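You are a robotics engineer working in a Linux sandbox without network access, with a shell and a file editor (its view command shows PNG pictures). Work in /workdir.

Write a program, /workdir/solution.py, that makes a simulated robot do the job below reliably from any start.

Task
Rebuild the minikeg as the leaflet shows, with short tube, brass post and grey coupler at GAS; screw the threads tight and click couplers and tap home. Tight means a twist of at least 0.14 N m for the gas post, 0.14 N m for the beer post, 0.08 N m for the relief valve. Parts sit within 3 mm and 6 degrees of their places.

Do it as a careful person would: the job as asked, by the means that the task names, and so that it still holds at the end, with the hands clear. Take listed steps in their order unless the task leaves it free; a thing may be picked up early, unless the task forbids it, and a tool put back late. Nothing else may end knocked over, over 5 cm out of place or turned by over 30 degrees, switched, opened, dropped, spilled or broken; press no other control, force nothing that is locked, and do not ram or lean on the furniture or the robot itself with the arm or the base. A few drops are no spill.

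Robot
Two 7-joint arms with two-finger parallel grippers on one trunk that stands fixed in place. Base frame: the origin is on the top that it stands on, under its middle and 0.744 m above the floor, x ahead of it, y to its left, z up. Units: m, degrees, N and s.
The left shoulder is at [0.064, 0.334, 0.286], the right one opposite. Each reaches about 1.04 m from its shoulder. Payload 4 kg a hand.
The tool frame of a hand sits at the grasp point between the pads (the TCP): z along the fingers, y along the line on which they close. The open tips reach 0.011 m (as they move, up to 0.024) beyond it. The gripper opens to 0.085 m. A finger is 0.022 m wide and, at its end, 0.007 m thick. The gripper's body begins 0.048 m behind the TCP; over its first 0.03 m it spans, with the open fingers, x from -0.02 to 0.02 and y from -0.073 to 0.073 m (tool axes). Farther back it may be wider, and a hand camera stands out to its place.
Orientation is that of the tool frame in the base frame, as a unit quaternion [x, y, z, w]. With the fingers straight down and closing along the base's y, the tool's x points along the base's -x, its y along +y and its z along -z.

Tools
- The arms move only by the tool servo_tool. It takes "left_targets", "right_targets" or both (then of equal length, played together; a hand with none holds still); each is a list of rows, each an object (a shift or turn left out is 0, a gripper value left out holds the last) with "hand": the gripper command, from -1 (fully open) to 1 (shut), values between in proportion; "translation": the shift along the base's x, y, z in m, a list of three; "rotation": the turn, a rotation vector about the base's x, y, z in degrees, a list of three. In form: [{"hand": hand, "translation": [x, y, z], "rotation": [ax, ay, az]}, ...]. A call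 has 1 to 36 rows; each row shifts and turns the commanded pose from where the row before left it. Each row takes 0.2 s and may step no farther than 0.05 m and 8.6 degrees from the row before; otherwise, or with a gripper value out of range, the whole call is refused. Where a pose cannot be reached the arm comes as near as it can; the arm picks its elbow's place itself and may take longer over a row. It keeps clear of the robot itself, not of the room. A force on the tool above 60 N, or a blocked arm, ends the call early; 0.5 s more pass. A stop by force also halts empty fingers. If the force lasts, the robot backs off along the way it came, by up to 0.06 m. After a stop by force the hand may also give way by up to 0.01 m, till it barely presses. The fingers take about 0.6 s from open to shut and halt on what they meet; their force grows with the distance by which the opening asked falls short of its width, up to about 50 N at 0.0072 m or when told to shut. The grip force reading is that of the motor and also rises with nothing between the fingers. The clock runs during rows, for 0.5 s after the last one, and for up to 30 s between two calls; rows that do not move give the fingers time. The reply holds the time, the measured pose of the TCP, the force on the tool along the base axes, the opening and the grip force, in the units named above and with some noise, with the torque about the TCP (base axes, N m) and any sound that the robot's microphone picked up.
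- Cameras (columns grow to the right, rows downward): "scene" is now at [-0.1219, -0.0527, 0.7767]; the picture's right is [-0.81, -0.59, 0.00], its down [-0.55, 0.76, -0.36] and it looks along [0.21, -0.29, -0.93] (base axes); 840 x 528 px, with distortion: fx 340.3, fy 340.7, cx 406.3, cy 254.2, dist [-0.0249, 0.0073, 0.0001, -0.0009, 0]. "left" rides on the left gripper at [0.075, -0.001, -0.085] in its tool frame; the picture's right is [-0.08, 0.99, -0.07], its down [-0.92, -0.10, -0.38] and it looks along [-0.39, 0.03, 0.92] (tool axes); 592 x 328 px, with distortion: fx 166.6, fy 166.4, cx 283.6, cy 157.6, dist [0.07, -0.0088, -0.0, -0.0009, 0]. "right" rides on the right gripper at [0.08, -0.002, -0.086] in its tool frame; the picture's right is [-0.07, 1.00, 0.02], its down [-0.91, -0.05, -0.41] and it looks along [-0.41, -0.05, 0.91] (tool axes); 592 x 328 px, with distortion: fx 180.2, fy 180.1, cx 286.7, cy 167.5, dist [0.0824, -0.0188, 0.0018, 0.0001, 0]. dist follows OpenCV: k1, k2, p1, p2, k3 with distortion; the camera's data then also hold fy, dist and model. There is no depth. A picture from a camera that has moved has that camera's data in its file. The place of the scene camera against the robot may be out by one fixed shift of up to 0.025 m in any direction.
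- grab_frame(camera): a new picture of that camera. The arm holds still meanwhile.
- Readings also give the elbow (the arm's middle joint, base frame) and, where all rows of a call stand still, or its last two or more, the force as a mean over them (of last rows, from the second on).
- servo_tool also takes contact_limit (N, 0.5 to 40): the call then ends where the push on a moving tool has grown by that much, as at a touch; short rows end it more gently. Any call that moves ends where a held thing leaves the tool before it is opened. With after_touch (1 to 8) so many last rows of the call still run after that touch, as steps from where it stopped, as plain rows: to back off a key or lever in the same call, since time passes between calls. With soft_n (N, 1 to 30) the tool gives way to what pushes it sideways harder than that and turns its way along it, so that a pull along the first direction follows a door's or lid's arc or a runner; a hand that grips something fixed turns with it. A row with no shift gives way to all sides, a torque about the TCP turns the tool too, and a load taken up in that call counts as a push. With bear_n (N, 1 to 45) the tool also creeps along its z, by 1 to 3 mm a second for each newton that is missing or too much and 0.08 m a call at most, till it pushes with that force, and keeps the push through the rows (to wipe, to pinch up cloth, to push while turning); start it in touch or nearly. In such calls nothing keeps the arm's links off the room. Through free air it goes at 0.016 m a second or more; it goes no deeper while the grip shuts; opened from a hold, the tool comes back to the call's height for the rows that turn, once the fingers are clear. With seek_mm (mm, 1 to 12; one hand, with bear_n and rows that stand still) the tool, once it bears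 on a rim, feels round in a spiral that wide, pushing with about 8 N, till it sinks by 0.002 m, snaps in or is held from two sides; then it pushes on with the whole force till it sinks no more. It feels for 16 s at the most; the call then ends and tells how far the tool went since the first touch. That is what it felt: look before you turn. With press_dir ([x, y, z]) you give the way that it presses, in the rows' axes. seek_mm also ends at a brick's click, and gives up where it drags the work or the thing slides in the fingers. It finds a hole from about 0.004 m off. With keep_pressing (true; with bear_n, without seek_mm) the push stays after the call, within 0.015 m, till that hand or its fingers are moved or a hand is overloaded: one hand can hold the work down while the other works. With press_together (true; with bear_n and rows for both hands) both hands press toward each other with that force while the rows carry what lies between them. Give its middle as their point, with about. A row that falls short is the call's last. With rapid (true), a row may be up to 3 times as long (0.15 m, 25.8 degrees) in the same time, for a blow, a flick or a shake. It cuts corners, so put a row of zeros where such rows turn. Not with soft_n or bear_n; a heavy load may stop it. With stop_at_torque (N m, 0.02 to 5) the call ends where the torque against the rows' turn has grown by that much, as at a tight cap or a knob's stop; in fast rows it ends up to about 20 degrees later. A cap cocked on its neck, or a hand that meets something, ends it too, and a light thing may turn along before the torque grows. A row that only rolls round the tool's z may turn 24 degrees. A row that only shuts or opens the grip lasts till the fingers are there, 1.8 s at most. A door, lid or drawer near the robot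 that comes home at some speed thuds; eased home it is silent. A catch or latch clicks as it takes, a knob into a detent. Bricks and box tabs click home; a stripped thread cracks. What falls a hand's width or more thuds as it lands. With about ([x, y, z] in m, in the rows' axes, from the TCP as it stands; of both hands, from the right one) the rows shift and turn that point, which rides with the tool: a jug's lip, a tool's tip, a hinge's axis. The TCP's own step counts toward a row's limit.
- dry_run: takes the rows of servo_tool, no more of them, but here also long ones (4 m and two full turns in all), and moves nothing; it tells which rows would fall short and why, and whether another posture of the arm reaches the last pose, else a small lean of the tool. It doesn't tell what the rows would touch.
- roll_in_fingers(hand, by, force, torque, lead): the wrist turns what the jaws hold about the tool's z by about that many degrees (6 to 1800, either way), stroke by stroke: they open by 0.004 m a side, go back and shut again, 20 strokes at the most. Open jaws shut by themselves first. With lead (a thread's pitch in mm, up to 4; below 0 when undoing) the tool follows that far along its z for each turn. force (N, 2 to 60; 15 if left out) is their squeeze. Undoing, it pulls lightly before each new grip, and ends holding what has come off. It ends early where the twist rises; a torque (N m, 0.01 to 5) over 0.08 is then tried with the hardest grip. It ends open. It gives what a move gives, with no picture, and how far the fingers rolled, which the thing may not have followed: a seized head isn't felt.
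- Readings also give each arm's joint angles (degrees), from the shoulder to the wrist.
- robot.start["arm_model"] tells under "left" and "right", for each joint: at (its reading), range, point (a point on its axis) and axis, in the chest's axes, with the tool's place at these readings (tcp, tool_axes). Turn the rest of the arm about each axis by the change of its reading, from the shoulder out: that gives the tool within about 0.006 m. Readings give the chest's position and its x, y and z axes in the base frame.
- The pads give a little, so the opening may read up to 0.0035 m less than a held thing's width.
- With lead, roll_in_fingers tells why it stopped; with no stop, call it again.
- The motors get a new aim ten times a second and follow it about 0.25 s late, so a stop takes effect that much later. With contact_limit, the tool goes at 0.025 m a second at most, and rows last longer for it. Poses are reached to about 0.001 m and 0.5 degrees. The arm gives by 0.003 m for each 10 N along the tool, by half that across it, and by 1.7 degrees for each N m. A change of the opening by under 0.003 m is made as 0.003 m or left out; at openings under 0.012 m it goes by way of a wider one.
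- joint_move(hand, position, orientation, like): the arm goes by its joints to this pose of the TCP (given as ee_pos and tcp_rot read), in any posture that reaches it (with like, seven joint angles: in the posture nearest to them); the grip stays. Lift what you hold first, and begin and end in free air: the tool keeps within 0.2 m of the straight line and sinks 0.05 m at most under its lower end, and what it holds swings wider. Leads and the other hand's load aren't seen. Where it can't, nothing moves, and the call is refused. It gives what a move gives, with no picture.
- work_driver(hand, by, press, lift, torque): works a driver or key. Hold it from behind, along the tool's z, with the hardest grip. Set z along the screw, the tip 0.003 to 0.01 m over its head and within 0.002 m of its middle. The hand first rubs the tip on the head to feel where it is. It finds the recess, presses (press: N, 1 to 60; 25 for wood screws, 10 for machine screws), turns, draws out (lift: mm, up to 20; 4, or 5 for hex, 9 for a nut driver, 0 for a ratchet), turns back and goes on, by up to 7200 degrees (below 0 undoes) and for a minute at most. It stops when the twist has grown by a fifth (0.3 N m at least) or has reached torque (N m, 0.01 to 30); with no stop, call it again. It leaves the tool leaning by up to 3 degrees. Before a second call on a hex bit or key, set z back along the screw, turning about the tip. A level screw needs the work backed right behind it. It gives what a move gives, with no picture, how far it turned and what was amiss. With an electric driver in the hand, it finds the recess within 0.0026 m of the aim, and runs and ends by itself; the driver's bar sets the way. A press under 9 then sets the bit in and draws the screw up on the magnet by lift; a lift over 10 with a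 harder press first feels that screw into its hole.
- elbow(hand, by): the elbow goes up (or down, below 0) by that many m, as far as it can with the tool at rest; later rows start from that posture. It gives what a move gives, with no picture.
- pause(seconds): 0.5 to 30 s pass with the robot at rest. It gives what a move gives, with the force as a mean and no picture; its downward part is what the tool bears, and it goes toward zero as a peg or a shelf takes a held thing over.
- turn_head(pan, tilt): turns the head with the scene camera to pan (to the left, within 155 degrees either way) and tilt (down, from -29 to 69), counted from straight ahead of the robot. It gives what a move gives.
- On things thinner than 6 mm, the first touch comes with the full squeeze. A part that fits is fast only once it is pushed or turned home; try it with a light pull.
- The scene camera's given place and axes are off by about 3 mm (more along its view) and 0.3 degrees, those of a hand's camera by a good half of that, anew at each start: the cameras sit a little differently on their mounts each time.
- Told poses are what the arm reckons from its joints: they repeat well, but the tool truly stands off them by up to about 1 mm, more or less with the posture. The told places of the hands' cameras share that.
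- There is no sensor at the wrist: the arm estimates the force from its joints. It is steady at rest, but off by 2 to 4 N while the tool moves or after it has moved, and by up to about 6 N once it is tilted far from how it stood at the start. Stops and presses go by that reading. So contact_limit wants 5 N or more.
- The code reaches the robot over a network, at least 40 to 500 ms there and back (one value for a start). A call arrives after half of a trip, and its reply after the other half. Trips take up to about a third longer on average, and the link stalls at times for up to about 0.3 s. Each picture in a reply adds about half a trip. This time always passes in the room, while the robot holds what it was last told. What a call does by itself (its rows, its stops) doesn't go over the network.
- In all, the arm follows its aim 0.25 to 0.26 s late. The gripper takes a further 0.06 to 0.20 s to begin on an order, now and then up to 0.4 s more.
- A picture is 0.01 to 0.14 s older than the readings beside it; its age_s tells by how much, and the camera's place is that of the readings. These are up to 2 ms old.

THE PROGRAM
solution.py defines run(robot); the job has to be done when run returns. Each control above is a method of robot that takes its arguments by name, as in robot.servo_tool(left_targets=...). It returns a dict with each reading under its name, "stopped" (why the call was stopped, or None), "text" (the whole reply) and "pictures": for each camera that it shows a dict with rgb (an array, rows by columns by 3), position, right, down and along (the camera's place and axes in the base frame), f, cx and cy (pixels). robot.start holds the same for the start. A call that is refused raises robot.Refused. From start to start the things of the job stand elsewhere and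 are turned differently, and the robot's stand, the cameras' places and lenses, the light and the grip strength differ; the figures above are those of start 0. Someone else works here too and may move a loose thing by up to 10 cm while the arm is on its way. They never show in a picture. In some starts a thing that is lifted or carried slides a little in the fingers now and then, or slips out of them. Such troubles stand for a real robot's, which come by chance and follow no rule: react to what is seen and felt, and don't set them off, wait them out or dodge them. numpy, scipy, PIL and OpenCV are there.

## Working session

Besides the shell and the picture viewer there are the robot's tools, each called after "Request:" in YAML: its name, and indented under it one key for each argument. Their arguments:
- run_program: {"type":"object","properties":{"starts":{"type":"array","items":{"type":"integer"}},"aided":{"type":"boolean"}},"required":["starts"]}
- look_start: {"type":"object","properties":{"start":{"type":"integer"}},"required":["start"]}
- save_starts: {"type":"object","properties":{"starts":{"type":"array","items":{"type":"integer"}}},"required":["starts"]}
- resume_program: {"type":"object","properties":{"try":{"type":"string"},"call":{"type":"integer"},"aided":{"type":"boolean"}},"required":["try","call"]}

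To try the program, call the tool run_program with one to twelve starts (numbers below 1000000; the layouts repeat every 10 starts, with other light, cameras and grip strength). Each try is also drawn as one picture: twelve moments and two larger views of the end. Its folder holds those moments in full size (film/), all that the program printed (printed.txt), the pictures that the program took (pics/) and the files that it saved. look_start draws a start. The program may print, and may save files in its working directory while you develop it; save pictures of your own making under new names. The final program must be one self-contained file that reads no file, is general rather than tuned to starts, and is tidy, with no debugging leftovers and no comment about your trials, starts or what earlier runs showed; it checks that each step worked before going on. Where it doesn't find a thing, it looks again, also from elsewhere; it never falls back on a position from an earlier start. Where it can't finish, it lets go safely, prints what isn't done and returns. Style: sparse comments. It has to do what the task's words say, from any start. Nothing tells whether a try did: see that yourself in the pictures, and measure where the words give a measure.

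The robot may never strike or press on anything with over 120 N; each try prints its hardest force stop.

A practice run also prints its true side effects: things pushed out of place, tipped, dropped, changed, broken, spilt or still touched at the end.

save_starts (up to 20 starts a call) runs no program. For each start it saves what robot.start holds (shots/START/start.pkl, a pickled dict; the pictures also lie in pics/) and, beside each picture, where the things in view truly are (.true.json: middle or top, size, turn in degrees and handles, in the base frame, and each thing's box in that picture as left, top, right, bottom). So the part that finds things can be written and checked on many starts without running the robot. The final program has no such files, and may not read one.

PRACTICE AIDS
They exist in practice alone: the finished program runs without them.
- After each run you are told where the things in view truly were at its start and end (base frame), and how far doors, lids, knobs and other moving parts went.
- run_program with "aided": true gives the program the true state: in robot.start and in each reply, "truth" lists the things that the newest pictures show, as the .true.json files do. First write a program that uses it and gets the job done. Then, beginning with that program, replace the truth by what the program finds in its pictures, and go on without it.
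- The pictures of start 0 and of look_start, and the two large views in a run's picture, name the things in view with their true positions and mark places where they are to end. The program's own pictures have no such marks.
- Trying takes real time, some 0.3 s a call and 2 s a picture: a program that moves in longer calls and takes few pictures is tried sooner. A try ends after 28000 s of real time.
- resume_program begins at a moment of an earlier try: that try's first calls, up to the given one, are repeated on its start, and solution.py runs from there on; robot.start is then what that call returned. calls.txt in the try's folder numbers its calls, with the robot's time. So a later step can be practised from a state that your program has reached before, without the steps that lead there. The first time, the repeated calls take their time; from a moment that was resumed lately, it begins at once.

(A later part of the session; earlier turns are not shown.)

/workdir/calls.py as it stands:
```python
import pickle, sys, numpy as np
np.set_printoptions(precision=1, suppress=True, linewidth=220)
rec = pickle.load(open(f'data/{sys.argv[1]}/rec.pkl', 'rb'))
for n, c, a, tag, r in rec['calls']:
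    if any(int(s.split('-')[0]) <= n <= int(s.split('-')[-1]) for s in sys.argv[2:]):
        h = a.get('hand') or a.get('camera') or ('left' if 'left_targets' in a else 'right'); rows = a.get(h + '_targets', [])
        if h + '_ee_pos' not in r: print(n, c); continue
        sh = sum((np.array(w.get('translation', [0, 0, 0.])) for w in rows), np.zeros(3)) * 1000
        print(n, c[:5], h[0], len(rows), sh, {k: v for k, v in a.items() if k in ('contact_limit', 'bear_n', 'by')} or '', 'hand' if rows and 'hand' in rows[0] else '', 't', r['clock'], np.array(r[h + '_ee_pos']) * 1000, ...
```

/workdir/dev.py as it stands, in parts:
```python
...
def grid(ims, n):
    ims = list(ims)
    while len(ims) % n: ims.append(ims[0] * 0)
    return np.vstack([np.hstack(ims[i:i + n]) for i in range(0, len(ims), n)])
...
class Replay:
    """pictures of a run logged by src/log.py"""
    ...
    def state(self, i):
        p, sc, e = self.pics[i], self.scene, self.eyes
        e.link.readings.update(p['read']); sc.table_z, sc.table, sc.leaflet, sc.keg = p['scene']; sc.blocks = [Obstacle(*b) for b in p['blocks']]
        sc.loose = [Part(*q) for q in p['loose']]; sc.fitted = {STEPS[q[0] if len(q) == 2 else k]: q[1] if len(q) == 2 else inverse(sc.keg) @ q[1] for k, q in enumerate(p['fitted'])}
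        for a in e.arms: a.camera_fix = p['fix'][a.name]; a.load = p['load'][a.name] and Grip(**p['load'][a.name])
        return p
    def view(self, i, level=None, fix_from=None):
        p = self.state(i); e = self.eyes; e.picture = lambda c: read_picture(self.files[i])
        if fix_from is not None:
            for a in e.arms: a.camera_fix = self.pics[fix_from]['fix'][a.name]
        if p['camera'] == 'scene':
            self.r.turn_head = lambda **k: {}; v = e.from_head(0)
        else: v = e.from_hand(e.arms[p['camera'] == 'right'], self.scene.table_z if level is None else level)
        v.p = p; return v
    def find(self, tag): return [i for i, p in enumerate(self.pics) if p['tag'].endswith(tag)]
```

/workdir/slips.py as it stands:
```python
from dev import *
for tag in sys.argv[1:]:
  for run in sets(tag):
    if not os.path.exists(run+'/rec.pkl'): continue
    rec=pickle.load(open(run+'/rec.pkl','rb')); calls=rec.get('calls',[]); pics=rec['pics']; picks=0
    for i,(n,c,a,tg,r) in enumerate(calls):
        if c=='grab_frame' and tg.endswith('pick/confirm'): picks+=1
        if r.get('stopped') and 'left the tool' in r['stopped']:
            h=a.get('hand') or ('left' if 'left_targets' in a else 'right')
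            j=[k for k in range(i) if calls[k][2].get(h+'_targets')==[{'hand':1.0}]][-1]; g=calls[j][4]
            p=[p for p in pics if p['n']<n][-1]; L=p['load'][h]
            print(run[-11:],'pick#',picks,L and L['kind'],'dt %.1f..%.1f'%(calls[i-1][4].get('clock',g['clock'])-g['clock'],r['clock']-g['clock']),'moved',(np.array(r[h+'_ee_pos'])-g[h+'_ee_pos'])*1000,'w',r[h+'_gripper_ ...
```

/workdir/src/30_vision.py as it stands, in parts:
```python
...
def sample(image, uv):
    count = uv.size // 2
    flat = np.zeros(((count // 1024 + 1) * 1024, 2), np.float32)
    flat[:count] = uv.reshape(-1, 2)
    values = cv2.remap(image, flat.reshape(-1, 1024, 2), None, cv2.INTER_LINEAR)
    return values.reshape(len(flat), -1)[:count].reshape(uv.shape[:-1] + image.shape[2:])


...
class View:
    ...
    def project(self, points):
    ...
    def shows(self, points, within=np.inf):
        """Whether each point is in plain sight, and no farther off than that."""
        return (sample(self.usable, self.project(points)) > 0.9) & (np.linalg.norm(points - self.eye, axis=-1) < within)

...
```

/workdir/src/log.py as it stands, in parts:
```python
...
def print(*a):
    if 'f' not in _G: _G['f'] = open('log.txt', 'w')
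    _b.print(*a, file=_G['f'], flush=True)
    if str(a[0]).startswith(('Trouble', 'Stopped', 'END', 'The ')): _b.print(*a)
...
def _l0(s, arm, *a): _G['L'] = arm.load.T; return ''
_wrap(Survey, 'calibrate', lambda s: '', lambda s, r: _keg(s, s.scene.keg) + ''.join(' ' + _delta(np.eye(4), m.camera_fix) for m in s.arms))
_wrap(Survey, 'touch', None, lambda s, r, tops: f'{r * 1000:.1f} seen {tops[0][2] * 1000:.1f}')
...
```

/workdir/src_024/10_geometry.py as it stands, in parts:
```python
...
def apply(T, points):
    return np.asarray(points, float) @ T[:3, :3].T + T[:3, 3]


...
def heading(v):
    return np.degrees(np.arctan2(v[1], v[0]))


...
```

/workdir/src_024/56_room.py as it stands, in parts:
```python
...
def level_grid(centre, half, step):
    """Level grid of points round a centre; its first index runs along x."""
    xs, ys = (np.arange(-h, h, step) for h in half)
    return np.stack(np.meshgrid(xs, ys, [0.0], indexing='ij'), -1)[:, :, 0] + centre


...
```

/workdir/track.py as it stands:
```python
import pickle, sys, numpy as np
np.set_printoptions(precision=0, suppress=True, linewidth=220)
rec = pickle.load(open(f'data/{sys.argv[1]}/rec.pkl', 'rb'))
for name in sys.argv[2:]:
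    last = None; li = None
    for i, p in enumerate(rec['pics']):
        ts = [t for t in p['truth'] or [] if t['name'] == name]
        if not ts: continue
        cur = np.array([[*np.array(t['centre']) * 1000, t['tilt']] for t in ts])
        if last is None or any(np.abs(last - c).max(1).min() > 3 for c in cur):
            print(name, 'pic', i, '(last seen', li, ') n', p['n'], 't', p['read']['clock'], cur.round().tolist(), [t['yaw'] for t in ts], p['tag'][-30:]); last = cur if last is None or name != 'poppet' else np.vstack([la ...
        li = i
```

```bash
cd /workdir
grep -vE "sight_keg|sag ->|load truth|lower |roll_in|shows_seated|^recover|busy_sites|  set_down|confirm t" data/025_start64/log.txt | cut -c1-175 | awk '/DROP long/{f=1} /advance.*gas post/{f=0} f' | grep -v "^advance" | head -100
```

```text
DROP long tube [ 231.2 -185.3  297.6]
      [357 servo_tool] heard: thud, thud
Trouble with the long tube: it has slipped out of the hand
    examine t=1059 n=362 pic=77 [ 277.  -273.1  137.5] 0.000 promise 1.13
      examine -> None
    examine t=1095 n=378 pic=84 [ 202.4 -181.4   -4.5] 0.000 promise 1.15
      examine -> None
    examine t=1121 n=387 pic=88 [ 193.4 -136.4   -4.5] 0.000 promise 1.15
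      examine -> long tube [ 193.  -123.6    1.8] tilt 88 share 0.57 ev 43 true-mine [ 0.  -1.4  0.2] tilt 89/88
RESULT ok  long tube from z298 went 71 to [ 193. -125.    2.] tilt 89 err 1.4 share 0.57 pics 76+14 dt 84
  push_clear t=1133 n=392 pic=90 long tube [ 193.  -123.6    1.8] tilt 88 share 0.57 ev 43 true-mine [ 0.  -1.4  0.2] tilt 89/88
Trouble with the long tube: no way to pick it up
    examine t=1141 n=395 pic=91 [ 193.  -123.6   -4.5] 0.000 promise 2.00
      examine -> long tube [ 191.4 -122.6    1.8] tilt 88 share 0.60 ev 62 true-mine [ 1.6 -2.4  0.2] tilt 89/88
  push_clear t=1150 n=399 pic=93 long tube [ 191.4 -122.6    1.8] tilt 88 share 0.60 ev 62 true-mine [ 1.6 -2.4  0.2] tilt 89/88
Trouble with the long tube: no way to pick it up
    examine t=1158 n=402 pic=94 [ 191.4 -122.6   -4.5] 0.000 promise 2.00
      examine -> long tube [ 191.4 -123.9    1.8] tilt 88 share 0.63 ev 68 true-mine [ 1.6 -1.1  0.2] tilt 89/88
  push_clear t=1166 n=406 pic=96 long tube [ 191.4 -123.9    1.8] tilt 88 share 0.63 ev 68 true-mine [ 1.6 -1.1  0.2] tilt 89/88
Trouble with the long tube: no way to pick it up
    examine t=1174 n=409 pic=97 [ 191.4 -123.9   -4.5] 0.000 promise 2.00
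      examine -> long tube [ 191.5 -123.2    1.8] tilt 88 share 0.64 ev 69 true-mine [ 1.5 -1.8  0.2] tilt 89/88
  push_clear t=1182 n=413 pic=99 long tube [ 191.5 -123.2    1.8] tilt 88 share 0.64 ev 69 true-mine [ 1.5 -1.8  0.2] tilt 89/88
Trouble with the long tube: no way to pick it up
    examine t=1189 n=416 pic=100 [ 191.5 -123.2   -4.5] 0.000 promise 2.00
      examine -> long tube [ 185.9 -125.7    1.9] tilt 88 share 0.45 ev 98 true-mine [7.1 0.7 0.1] tilt 89/88
  push_clear t=1212 n=425 pic=104 long tube [ 185.9 -125.7    1.9] tilt 88 share 0.45 ev 98 true-mine [7.1 0.7 0.1] tilt 89/88
Trouble with the long tube: no way to pick it up
Stopped (dev goes on): the long tube could not be fitted
  pick t=1222 n=429 pic=105 poppet right slant 0 open 20 q [ 63.  27.   0. 124.  -0.  29.  51.]
      confirm -> moved [-1.6 -0.   0. ] true-mine [1.3 1.1 0.4] tilt 0/0
  fit t=1237 n=437 pic=107 
    fit -> true-mine [ 1.1 -0.1  0.3] tilt 0/0
  pick t=1260 n=453 pic=111 poppet right slant 0 open 20 q [-43.  42.   0. 100.  -0.  38.   8.]
      confirm -> moved [1.1 1.1 0. ] true-mine [-0.8 -1.9 -0. ] tilt 0/0
  fit t=1279 n=462 pic=113 
DROP poppet [ 414.4 -614.8  107.1]
      [464 servo_tool] heard: thud
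Trouble with the poppet: it has slipped out of the hand
    examine t=1302 n=475 pic=117 [ 412.4 -589.4   -4.5] 0.000 promise 1.15
      examine -> poppet [ 403.2 -578.7    1.6] tilt 90 share 0.55 ev 49 true-mine [2.8 0.7 0.4] tilt 90/90
RESULT ok  poppet from z107 went 38 to [ 406. -578.    2.] tilt 90 err 3.0 share 0.55 pics 113+6 dt 28
  pick t=1309 n=479 pic=119 poppet right slant 80 open 26 q [-41.  44.   0. 102.  -9.  42. 150.]
      confirm -> moved [-1.   1.3 -0. ] true-mine [ 3.8 -0.6  0.4] tilt 90/90
Trouble with the poppet: the fingers did not close on it
    examine t=1342 n=491 pic=121 [ 402.2 -577.4   -4.5] 0.000 promise 2.00
      examine -> None
    examine t=1359 n=500 pic=125 [ 379.4 -520.4   -4.5] 0.000 promise 1.15
      examine -> poppet [ 370.1 -516.1    1.7] tilt 90 share 0.45 ev 68 true-mine [1.9 1.1 0.3] tilt 90/90
    examine t=1380 n=508 pic=129 [ 212.4 -609.1   15.9] 0.000 promise 1.05
      examine -> None
  pick t=1402 n=516 pic=133 poppet right slant 80 open 26 q [-51.  39. -30. 132.  83.  21. -95.]
      confirm -> moved [0.8 0.8 0. ] true-mine [1.1 0.3 0.3] tilt 90/90
Trouble with the poppet: the fingers did not close on it
    examine t=1428 n=527 pic=135 [ 370.9 -515.3   -4.5] 0.000 promise 2.00
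      examine -> poppet [ 378.1 -508.9    1.8] tilt 90 share 0.47 ev 84 true-mine [0.9 0.9 0.2] tilt 90/90
  pick t=1448 n=536 pic=139 poppet right slant 80 open 26 q [-48.  39. -30. 131.  79.  23.  77.]
      confirm -> moved [-0.1  0.  -0. ] true-mine [1.  0.9 0.2] tilt 90/90
  fit t=1465 n=544 pic=141 
        touch -> -inf seen 185.2
The poppet is missing from the BEER port
    fit -> true-mine [ 4.4 -6.2 -3.7] tilt 33/0
      touch -> -inf seen 185.2
    examine t=1544 n=592 pic=146 [ 275.8 -272.5  137.5] 0.000 promise 1.14
      examine -> poppet [ 279.7 -302.9  143.7] tilt 90 share 0.40 ev 45 true-mine [-47.7  -8.1  17.3] tilt 33/90
    examine t=1597 n=615 pic=155 [ 202.4 -181.4   -4.5] 0.000 promise 1.15
      examine -> poppet [ 198.1 -166.2    1.2] tilt 90 share 0.42 ev 65 true-mine [  33.9 -144.8  159.8] tilt 33/90
  push_clear t=1661 n=634 pic=159 poppet [ 198.1 -166.2    1.2] tilt 90 share 0.42 ev 65 true-mine [  33.9 -144.8  159.8] tilt 33/90
Trouble with the poppet: no way to pick it up
    examine t=1673 n=637 pic=160 [ 198.1 -166.2   -4.5] 0.000 promise 2.00
      examine -> poppet [ 198.4 -171.7    1.6] tilt 90 share 0.42 ev 64 true-mine [  33.6 -139.3  159.4] tilt 33/90
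  push_clear t=1739 n=659 pic=164 poppet [ 198.4 -171.7    1.6] tilt 90 share 0.42 ev 64 true-mine [  33.6 -139.3  159.4] tilt 33/90
    examine t=1780 n=673 pic=164 [ 162.4 -171.7   -4.5] 0.000 promise 2.00
      examine -> poppet [ 174.7 -172.9    1.7] tilt 90 share 0.52 ev 133 true-mine [  57.3 -138.1  159.3] tilt 33/90
  pick t=1850 n=696 pic=168 poppet left slant 80 open 26 q [  95.   46.   30.  104.  -49.   33. -119.]
      confirm -> moved [ 0.4  1.9 -0. ] true-mine [  56.9 -140.   159.3] tilt 33/90
    examine t=1888 n=714 pic=170 [ 353.4 -119.2   -4.5] 0.000 promise 2.00
      examine -> poppet [ 351.4 -114.4    2.1] tilt 90 share 0.36 ev 58 true-mine [ -27.4 -126.6  162.9] tilt 0/90
  pick t=1909 n=723 pic=174 poppet right slant 90 open 26 q [ 15.  41. -30. 122.  43.  28.   7.]
      confirm -> moved [-1.5 -1.8 -0. ] true-mine [ -25.9 -124.8  162.9] tilt 0/90
  fit t=1941 n=735 pic=176 
      [740 joint_move] stopped (right hand): the held thing left the tool; the commanded pose is now the measured one
Trouble with the poppet: it has slipped out of the hand
    examine t=1959 n=744 pic=177 [ 275.8 -272.4  137.5] 0.000 promise 1.14
      examine -> poppet [ 268.5 -283.8  143.7] tilt 90 share 0.39 ev 51 true-mine [-36.5 -27.2  17.3] tilt 33/90
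  push_clear t=2005 n=765 pic=186 poppet [ 268.5 -283.8  143.7] tilt 90 share 0.39 ev 51 true-mine [-36.5 -27.2  17.3] tilt 33/90
Trouble with the poppet: no way to pick it up
    examine t=2011 n=768 pic=187 [ 268.5 -283.8  137.5] 0.000 promise 2.00
      examine -> poppet [ 274.8 -297.4  143.8] tilt 90 share 0.41 ev 58 true-mine [-42.8 -13.6  17.2] tilt 33/90
  push_clear t=2028 n=776 pic=191 poppet [ 274.8 -297.4  143.8] tilt 90 share 0.41 ev 58 true-mine [-42.8 -13.6  17.2] tilt 33/90
Trouble with the poppet: no way to pick it up
    examine t=2033 n=779 pic=192 [ 274.8 -297.4  137.5] 0.000 promise 2.00
      examine -> poppet [ 270.1 -283.6  143.7] tilt 90 share 0.51 ev 45 true-mine [-38.1 -27.4  17.3] tilt 33/90
  push_clear t=2041 n=783 pic=194 poppet [ 270.1 -283.6  143.7] tilt 90 share 0.51 ev 45 true-mine [-38.1 -27.4  17.3] tilt 33/90
Trouble with the poppet: no way to pick it up
    examine t=2046 n=786 pic=195 [ 270.1 -283.6  137.5] 0.000 promise 2.00
      examine -> poppet [ 276.3 -298.3  143.8] tilt 90 share 0.38 ev 51 true-mine [-44.3 -12.7  17.2] tilt 33/90
  push_clear t=2063 n=794 pic=199 poppet [ 276.3 -298.3  143.8] tilt 90 share 0.38 ev 51 true-mine [-44.3 -12.7  17.2] tilt 33/90
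Trouble with the poppet: no way to pick it up
Stopped (dev goes on): the poppet could not be fitted
```

```bash
cd /workdir && python calls.py 025_start64 484-486 520-522 540-542 | cut -c1-170; grep -B3 "did not close" data/025_start67/log.txt | cut -c1-150; cat > t31.py <<'E'
from dev import *
ims=[]
for run,idx in (('64',(89,92,146,147,192,277)),('68',(353,352))):
    R=Replay('data/025_start'+run)
    for i in idx:
        v=R.view(i); im=(255*(v.rgb[:,:,::-1]/255)**0.8).astype(np.uint8).copy(); cv2.putText(im,f'{run}:{i}',(3,14),0,0.5,(0,255,255),1); ims.append(im)
cv2.imwrite('v/a.png',grid(ims,2))
E
python t31.py
```

```text
484 servo r 1 [-1.1  1.3 -0. ]   t 1327.3 [ 403.1 -582.    93.3] F [ 0.1 -1.3  1. ] Tq [27.  2.  0.] w 26.0  
485 servo r 12 [  0.   0. -70.] {'contact_limit': 10}  t 1331.1 [ 402.4 -581.2   22.9] F [-0.7 -1.3  2.7] Tq [20. -2.  7.] w 26.0  
486 servo r 1 [0. 0. 0.]  hand t 1332.8 [ 402.6 -581.4   23.4] F [-0.6 -1.4  2.8] Tq [21.  0.  7.] w 0.0  
520 servo r 1 [1. 1. 0.]   t 1412.4 [ 368.2 -512.7   93.6] F [-2.2 -0.2 -0.9] Tq [  5. -23.   6.] w 26.0  
521 servo r 12 [  0.   0. -70.] {'contact_limit': 10}  t 1416.2 [ 367.9 -511.7   23.4] F [0.  0.6 1.1] Tq [-1. 14.  4.] w 26.0  
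522 servo r 1 [0. 0. 0.]  hand t 1417.9 [ 368.8 -511.4   29.8] F [-2.   3.3 15.9] Tq [ 7. 10.  1.] w 0.0  
540 servo r 1 [-0.  0. -0.]   t 1456.5 [ 375.4 -505.8   93.2] F [-1.2 -1.  -0.6] Tq [30. -3.  4.] w 26.0  
541 servo r 12 [  0.   0. -70.] {'contact_limit': 10}  t 1460.5 [ 375.5 -505.9   24.1] F [-1.7 -0.4  0.4] Tq [ 12. -27.   0.] w 26.0  
542 servo r 1 [0. 0. 0.]  hand t 1462.0 [ 375.5 -505.6   23.9] F [-1.4 -0.3  0.8] Tq [  7. -17.  -5.] w 11.6  
  pick t=896 n=394 pic=95 poppet right slant 80 open 26 q [-25.  38.  30. 129. -69.  28. 121.]
    confirm t=905 n=397 pic=95 
      confirm -> moved [-0.1  0.4  0. ] true-mine [-1.  -0.8  0.1] tilt 90/90
Trouble with the poppet: the fingers did not close on it
```

View /workdir/v/a.png

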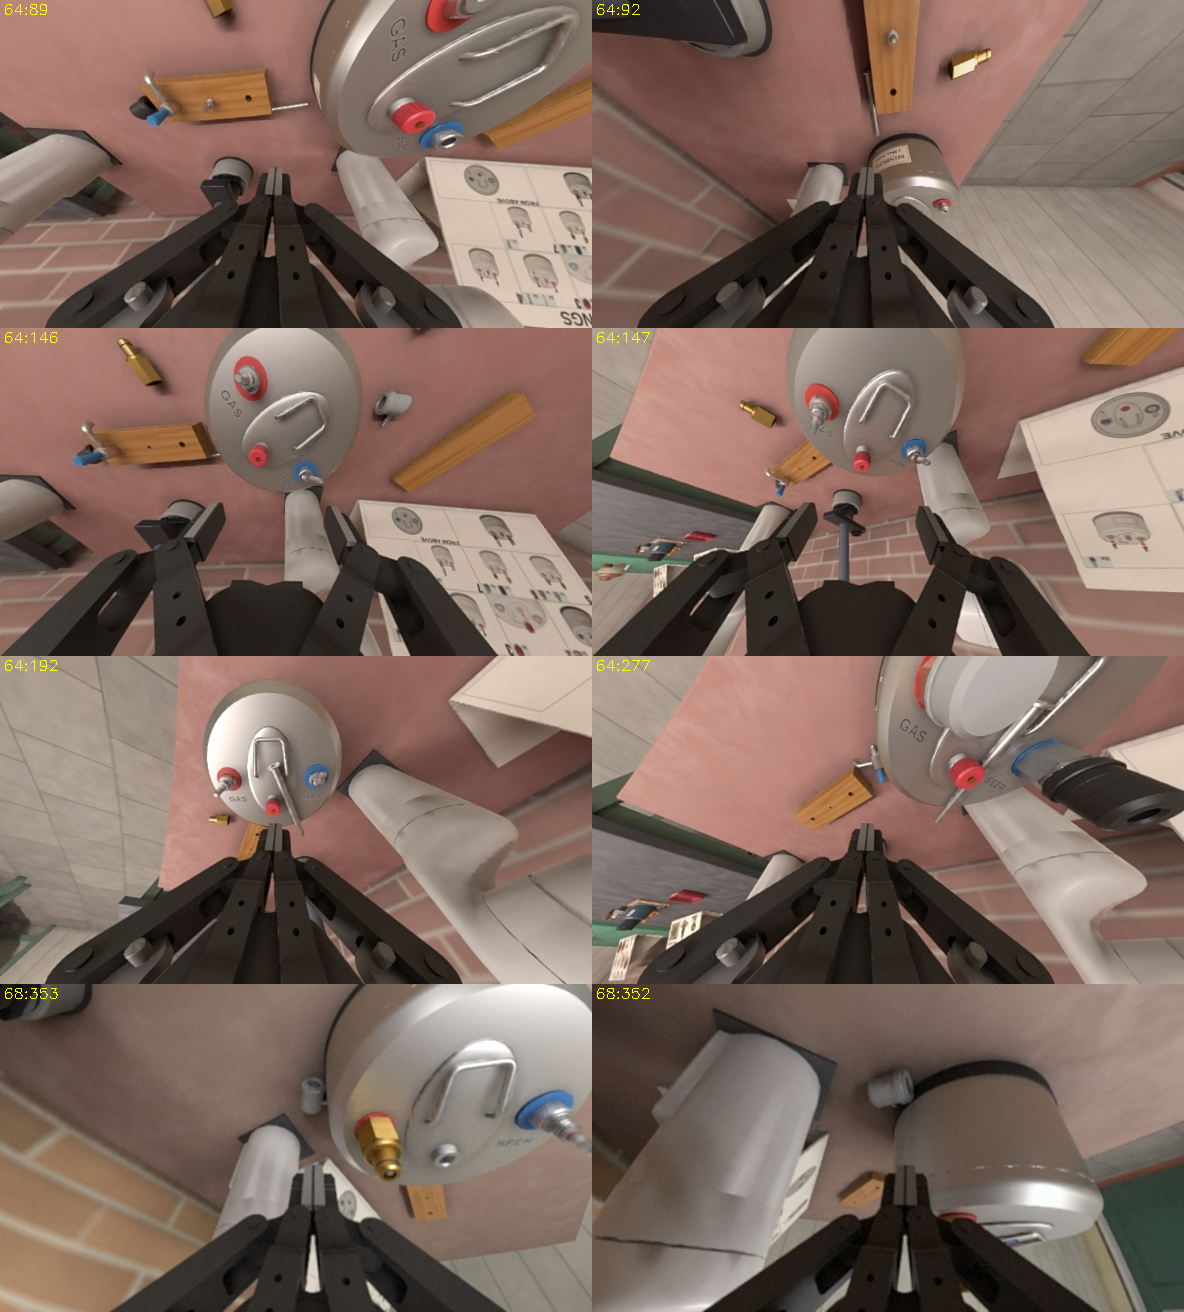

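```bash
cd /workdir
cat t21.py; python - <<'E'
from dev import *
R=Replay('data/025_start64')
for i in (119,133,139,168,174):
    p=R.state(i); P=[q for q in R.scene.loose if q.kind=='poppet'][0]
    t=min([t for t in p['truth'] if t['name']=='poppet'],key=lambda t:np.linalg.norm(t['centre']-P.middle))
    print(i,P.middle*1000,heading(P.T[:3,2]),t)
R=Replay('data/025_start67')
for i in (95,):
    p=R.state(i); P=[q for q in R.scene.loose if q.kind=='poppet'][0]
    t=min([t for t in p['truth'] if t['name']=='poppet'],key=lambda t:np.linalg.norm(t['centre']-P.middle))
    print(i,P.middle*1000,heading(P.T[:3,2]),t)
E
python calls.py 025_start67 399-402 | cut -c1-170
```

```text
from t20 import *
rng=np.random.default_rng(int(sys.argv[2]) if len(sys.argv)>2 else 0)
for run in sets('016')[int(sys.argv[1])::2]:
    r, eyes = staged(run); sc=eyes.scene; out=[]; t0=time.time()
    for k,seat in enumerate(STEPS):
        p=[p for p in sc.loose if p.kind==seat.kind][0]; sc.loose.remove(p)
        for _ in range(3000):
            tilt,roll,per=[x for x in RESTS[seat.kind] if 45<x[0]<135][0]
            at=p.middle+rng.normal(0,0.1,3) if k!=4 else apply(sc.keg,[0.18,0,0])+rng.normal(0,0.005+min(_,100)*0.001,3)
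            q=Part(seat.kind,pose([*at[:2],sc.table_z])@spin('z',rng.uniform(0,360))@resting(seat.kind,tilt,roll))
            b=part_balls(q.kind); g=min((o.distance(apply(q.T,b[:,:3]))-b[:,3]).min() for o in sc.obstacles()+MAST+[a.plate for a in eyes.arms])
            if 0<g<(0.01 if _<2500 else 1) and sc.inside_table(q.middle)>0.02: break
        sc.loose.append(q); line=one(eyes,q,seat).replace('^','')
        if 'NO' in line or 'LOOP' in line: line+=f' {q.middle[:2]} keg {flat_distance(q.middle,sc.keg[:3,3]):.3f} blk {min(b.distance(q.middle) for b in sc.blocks):.3f}'
        out.append(line); sc.fitted[seat] = inverse(sc.keg) @ seat.at(sc, seat.home)
    print(run[-2:],' | '.join(out),round(time.time()-t0))
119 [ 403.16 -578.74    1.61] -78.59795398382361 {'name': 'poppet', 'centre': [0.406, -0.578, 0.002], 'size': [0.012, 0.012, 0.041], 'yaw': 13.0, 'tilt': 90, 'foot_top_z': [-0.007, 0.01]}
133 [ 370.13 -516.13    1.67] 137.08715454872944 {'name': 'poppet', 'centre': [0.372, -0.515, 0.002], 'size': [0.012, 0.012, 0.041], 'yaw': 55.0, 'tilt': 90, 'foot_top_z': [-0.006, 0.01]}
139 [ 378.09 -508.93    1.79] 128.24510491055696 {'name': 'poppet', 'centre': [0.379, -0.508, 0.002], 'size': [0.012, 0.012, 0.041], 'yaw': 46.0, 'tilt': 90, 'foot_top_z': [-0.007, 0.01]}
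168 [ 174.74 -172.94    1.66] 86.6537107335687 {'name': 'poppet', 'centre': [0.232, -0.311, 0.161], 'size': [0.012, 0.012, 0.041], 'yaw': 49.0, 'tilt': 33, 'foot_top_z': [0.14, 0.182]}
174 [ 351.38 -114.39    2.12] -94.7431755425269 {'name': 'poppet', 'centre': [0.324, -0.241, 0.165], 'size': [0.012, 0.012, 0.041], 'yaw': -132.0, 'tilt': 0, 'foot_top_z': [0.145, 0.186]}
95 [ 346.07 -562.54    2.91] -172.56196980342327 {'name': 'poppet', 'centre': [0.345, -0.563, 0.003], 'size': [0.012, 0.012, 0.041], 'yaw': -81.0, 'tilt': 90, 'foot_top_z': [-0.006, 0.011]}
399 servo r 1 [-0.1  0.3  0. ]   t 906.8 [ 341.8 -562.9   94.1] F [-1.1  2.3  0.3] Tq [-18. -24.   0.] w 26.0  
400 servo r 12 [  0.   0. -70.] {'contact_limit': 10}  t 910.4 [ 341.5 -562.9   24.4] F [0.1 0.  1.9] Tq [ 9. -6. 25.] w 26.0  
401 servo r 1 [0. 0. 0.]  hand t 911.5 [ 341.3 -562.8   24.4] F [-0.1 -0.2  1.5] Tq [11. -7. 20.] w 0.0  
402 servo r 1 [0. 0. 0.]  hand t 912.8 [ 341.3 -562.8   24.3] F [-0.1 -0.1  1.5] Tq [10. -6. 20.] w 26.0  
```

```bash
cd /workdir
cat > t31.py <<'E'
from dev import *
R=Replay('data/025_start64')
idx=[i for i in R.find('calibrate')]
V=[R.view(i,0.15,fix_from=40) for i in idx]; R.state(40); K=R.scene.keg
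ims=[]
for z in (0.142,0.146,0.150):
    g=level_grid([0,0,z],(0.09,0.09),0.0004); acc=np.zeros(g.shape); n=np.zeros(g.shape[:2])
    for v in V:
        P=apply(K,g); ok=v.shows(P); acc+=sample(v.rgb,v.project(P))*ok[...,None]; n+=ok
    im=(acc/np.maximum(n,1)[...,None]).transpose(1,0,2)[::-1,:,::-1].astype(np.uint8).copy()
    for k in range(-80,81,20):
        c=int((k+90)/0.4); im[:6,c]=255; im[-1-c,:6]=255; cv2.putText(im,str(k),(c-8,18),0,0.35,(0,255,255)); cv2.putText(im,str(k),(8,450-c+4),0,0.35,(0,255,255))
    ims.append(im)
cv2.imwrite('v/a.png',grid(ims,3))
E
python t31.py; cat t20.py; grep -A12 "DROP gas coupler" data/025_start64/log.txt | grep -E "examine|DROP|pick|confirm" | cut -c1-170;  grep -B6 -A2 "DROP gas coupler" data/025_start61/log.txt | cut -c1-150
```

```text
from dev import *
import time
def one(eyes, part, seat):
    sc = eyes.scene; T = Tactics(eyes.planner); line = seat.kind.replace(' ', '')[:6] + ':'
    try:
        for i in range(7):
            m = T.choose(part, seat)
            if not m:
                w, sh = T.shove(part); line += f' S{w.arm.name[0]}{np.linalg.norm(sh)*100:.0f}'; part.T = pose(sh) @ part.T; continue
            arm = m.way.arm; eyes.link.readings[arm.name + '_gripper_width'] = m.grip.opening
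            line += f' {arm.name[0]}{m.grip.slant:.0f}' + '!' * bool(m.grip.opening - m.grip.width < .01) + 'E' * bool(m.grip.cost >= 3)
            eyes.go([m.way]); sc.loose.remove(part); arm.load = m.grip; eyes.link.readings[arm.name + '_gripper_width'] = m.grip.width; line += '^'
            if m.places is None:
                w = eyes.go(T.fittings(arm, m.grip, seat)); arm.load = None
                if seat.kind in TWISTS: line += f'/{T.stroke(arm, w.posture, m.grip.opening, seat)}'
                if seat.kind == 'tap' and m.grip.slant > 1:
                    part = Part('tap', pose(seat.at(sc, seat.home)[:3, 3]) @ spin('z', heading((w.goal @ m.grip.T)[:3, 0])), SINKS['tap'])
                    q, ok = arm.solve(raised(w.goal, HOVER)[None], w.hover[None]); arm.swing(q[0]); sc.loose.append(part); continue
                break
            w = eyes.go(T.setdowns(arm, m.grip, m.places)); arm.load = None; part = Part(part.kind, m.places[w.index]); sc.loose.append(part)
        else: line += ' LOOP'
    except Trouble as e:
        line += ' ' + str(e).upper()
    for a in eyes.arms: a.load = None
    if part in sc.loose: sc.loose.remove(part)
    return line
def plan(r, eyes):
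    sc = eyes.scene; log = []
    for seat in STEPS:
        log.append(one(eyes, [p for p in sc.loose if p.kind == seat.kind][0], seat)); sc.fitted[seat] = inverse(sc.keg) @ seat.at(sc, seat.home)
        if seat.kind in SPOUTED:
            holds = [from_above(SPOUT, side) @ spin('y', lean) @ pose((5 * MM - tip_reach(SPOUT_WIDTH)) * UP) for side in (0, 180) for lean in (0, 15, -15, 30, -30)]
            ways = eyes.handiest(seat.at(sc, seat.home) @ holds, 0.04, 0.06); log[-1] += ' P' + ','.join(f'{w.arm.name[0]}{w.index}' for w in ways[:3])
    return log
if __name__ == '__main__':
    for run in sets('016')[int(sys.argv[1])::2]:
        r, eyes = staged(run); t0 = time.time()
        print(run[-2:], ' | '.join(plan(r, eyes)).replace('^', ''), round(r.t), round(time.time() - t0))
DROP gas coupler [ 244.3 -565.5   68.7]
    examine t=2688 n=990 pic=229 [ 212.4 -609.1   15.9] 0.000 promise 1.14
      examine -> None
    examine t=2709 n=1000 pic=234 [ 265.4 -565.4   -4.5] 0.000 promise 1.15
      examine -> gas coupler [ 264.6 -552.6   11.4] tilt 94 share 0.59 ev 136 true-mine [-10.4  -3.7  11.3] tilt 93/94
  pick t=2727 n=1010 pic=239 gas coupler right slant 64 open 47 q [-58.  46.   0. 107. -11.  56. -10.]
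```

View /workdir/v/a.png

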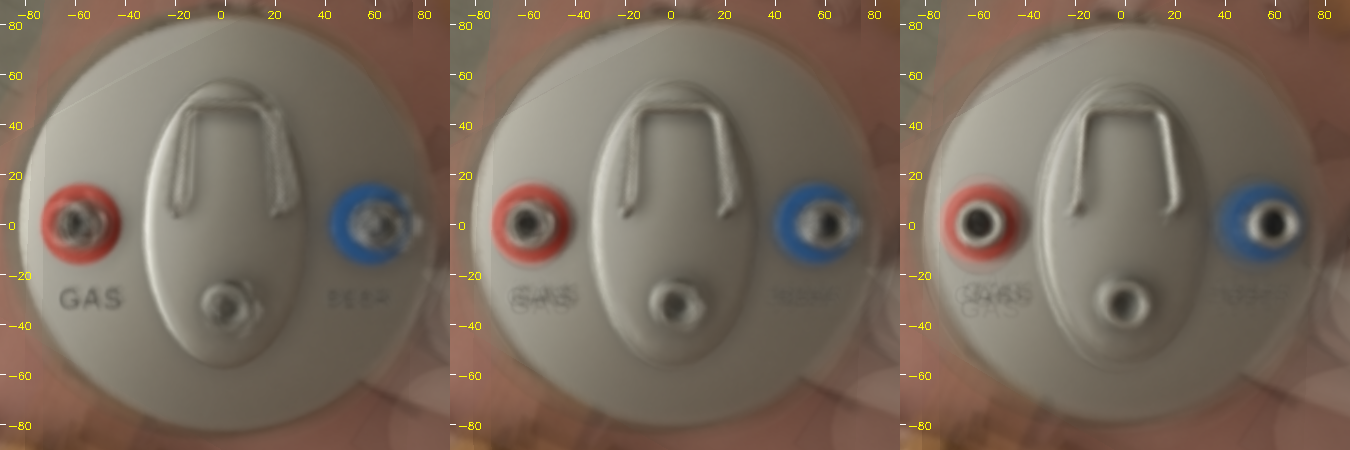

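```bash
cd /workdir && python slips.py 025 018 019 020 023 024 | cut -c1-170; python track.py 025_start61 'gas coupler' 'beer coupler' | head -12 | cut -c1-150; grep -vE "sight_keg|sag ->|load truth|lower |roll_in|shows_seated|^recover|busy_sites|confirm t" data/025_start61/log.txt | awk '/advance.*gas coupler/{f=1} f' | head -12 | cut -c1-150
```

```text
025_start61 pick# 15 gas coupler dt 10.1..12.1 moved [ 86.2 734.2 318. ] w 0.0 thud, thud joint_move
025_start61 pick# 17 beer coupler dt 0.0..2.1 moved [ 0.   1.  70.1] w 0.0132 None servo_tool
025_start64 pick# 12 poppet dt 12.7..14.5 moved [ -90.6 -200.5  205.8] w 0.0 None joint_move
019_start44 pick# 12 gas coupler dt 0.0..4.0 moved [ 53.7  82.2 112.9] w 0.0 thud joint_move
019_start44 pick# 16 None dt 0.0..1.8 moved [-0.2 -0.1 69.2] w 0.0 None servo_tool
020_start46 pick# 13 gas coupler dt 0.0..1.8 moved [ 0.2  0.5 65.8] w 0.0 None servo_tool
023_start43 pick# 2 relief valve dt 6.6..9.6 moved [121.2 -52.4  67. ] w 0.0 None joint_move
024_start48 pick# 14 beer coupler dt 4.0..5.9 moved [  41.1 -453.7  216.4] w 0.0 thud joint_move
024_start53 pick# 5 long tube dt 0.0..1.8 moved [ 0.1 -0.6 62.5] w 0.0 None servo_tool
gas coupler pic 0 (last seen None ) n 7 t 12.3 [[229.0, -516.0, 5.0, 93.0]] [-96.0] 
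gas coupler pic 124 (last seen 123 ) n 735 t 1725.2 [[-54.0, 846.0, -736.0, 94.0]] [-97.0] advance/search/sweep
beer coupler pic 0 (last seen None ) n 7 t 12.3 [[409.0, -7.0, 8.0, 94.0]] [-40.0] 
beer coupler pic 251 (last seen 250 ) n 1467 t 3587.4 [[295.0, -520.0, 13.0, 0.0]] [34.0] advance/search/examine
beer coupler pic 255 (last seen 254 ) n 1480 t 3610.2 [[317.0, -569.0, 8.0, 94.0]] [21.0] advance/search/sweep
beer coupler pic 263 (last seen 262 ) n 1513 t 3667.5 [[118.0, -780.0, 13.0, 0.0]] [-77.0] advance/search/examine
beer coupler pic 267 (last seen 266 ) n 1527 t 3695.1 [[329.0, -311.0, 234.0, 0.0]] [85.0] advance/fit/sag
beer coupler pic 269 (last seen 268 ) n 1554 t 3725.0 [[328.0, -311.0, 186.0, 0.0]] [85.0] advance/fit
advance t=1694 n=719 pic=122 gas coupler GAS
  pick t=1694 n=719 pic=122 gas coupler right slant 64 open 47 q [-36.  44.   0. 117.  11.  48.   7.]
      confirm -> moved [ 0.4  0.3 -0. ] true-mine [-0.3 -0.4 -0.1] tilt 93/94
  set_down t=1710 n=728 pic=124 
      [732 joint_move] heard: thud, thud | stopped (right hand): the held thing left the tool; the commanded pose is now the measured one
Trouble with the gas coupler: it has slipped out of the hand
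  set_down t=1720 n=732 pic=124 
advance t=1720 n=732 pic=124 gas coupler GAS
      [733 joint_move] heard: thud, thud
    examine t=1735 n=742 pic=128 [405.4 404.1  -7.5] 0.000 promise 1.15
      examine -> None
    examine t=1762 n=754 pic=132 [223.5  54.3  31.4] 0.000 promise 1.05
```

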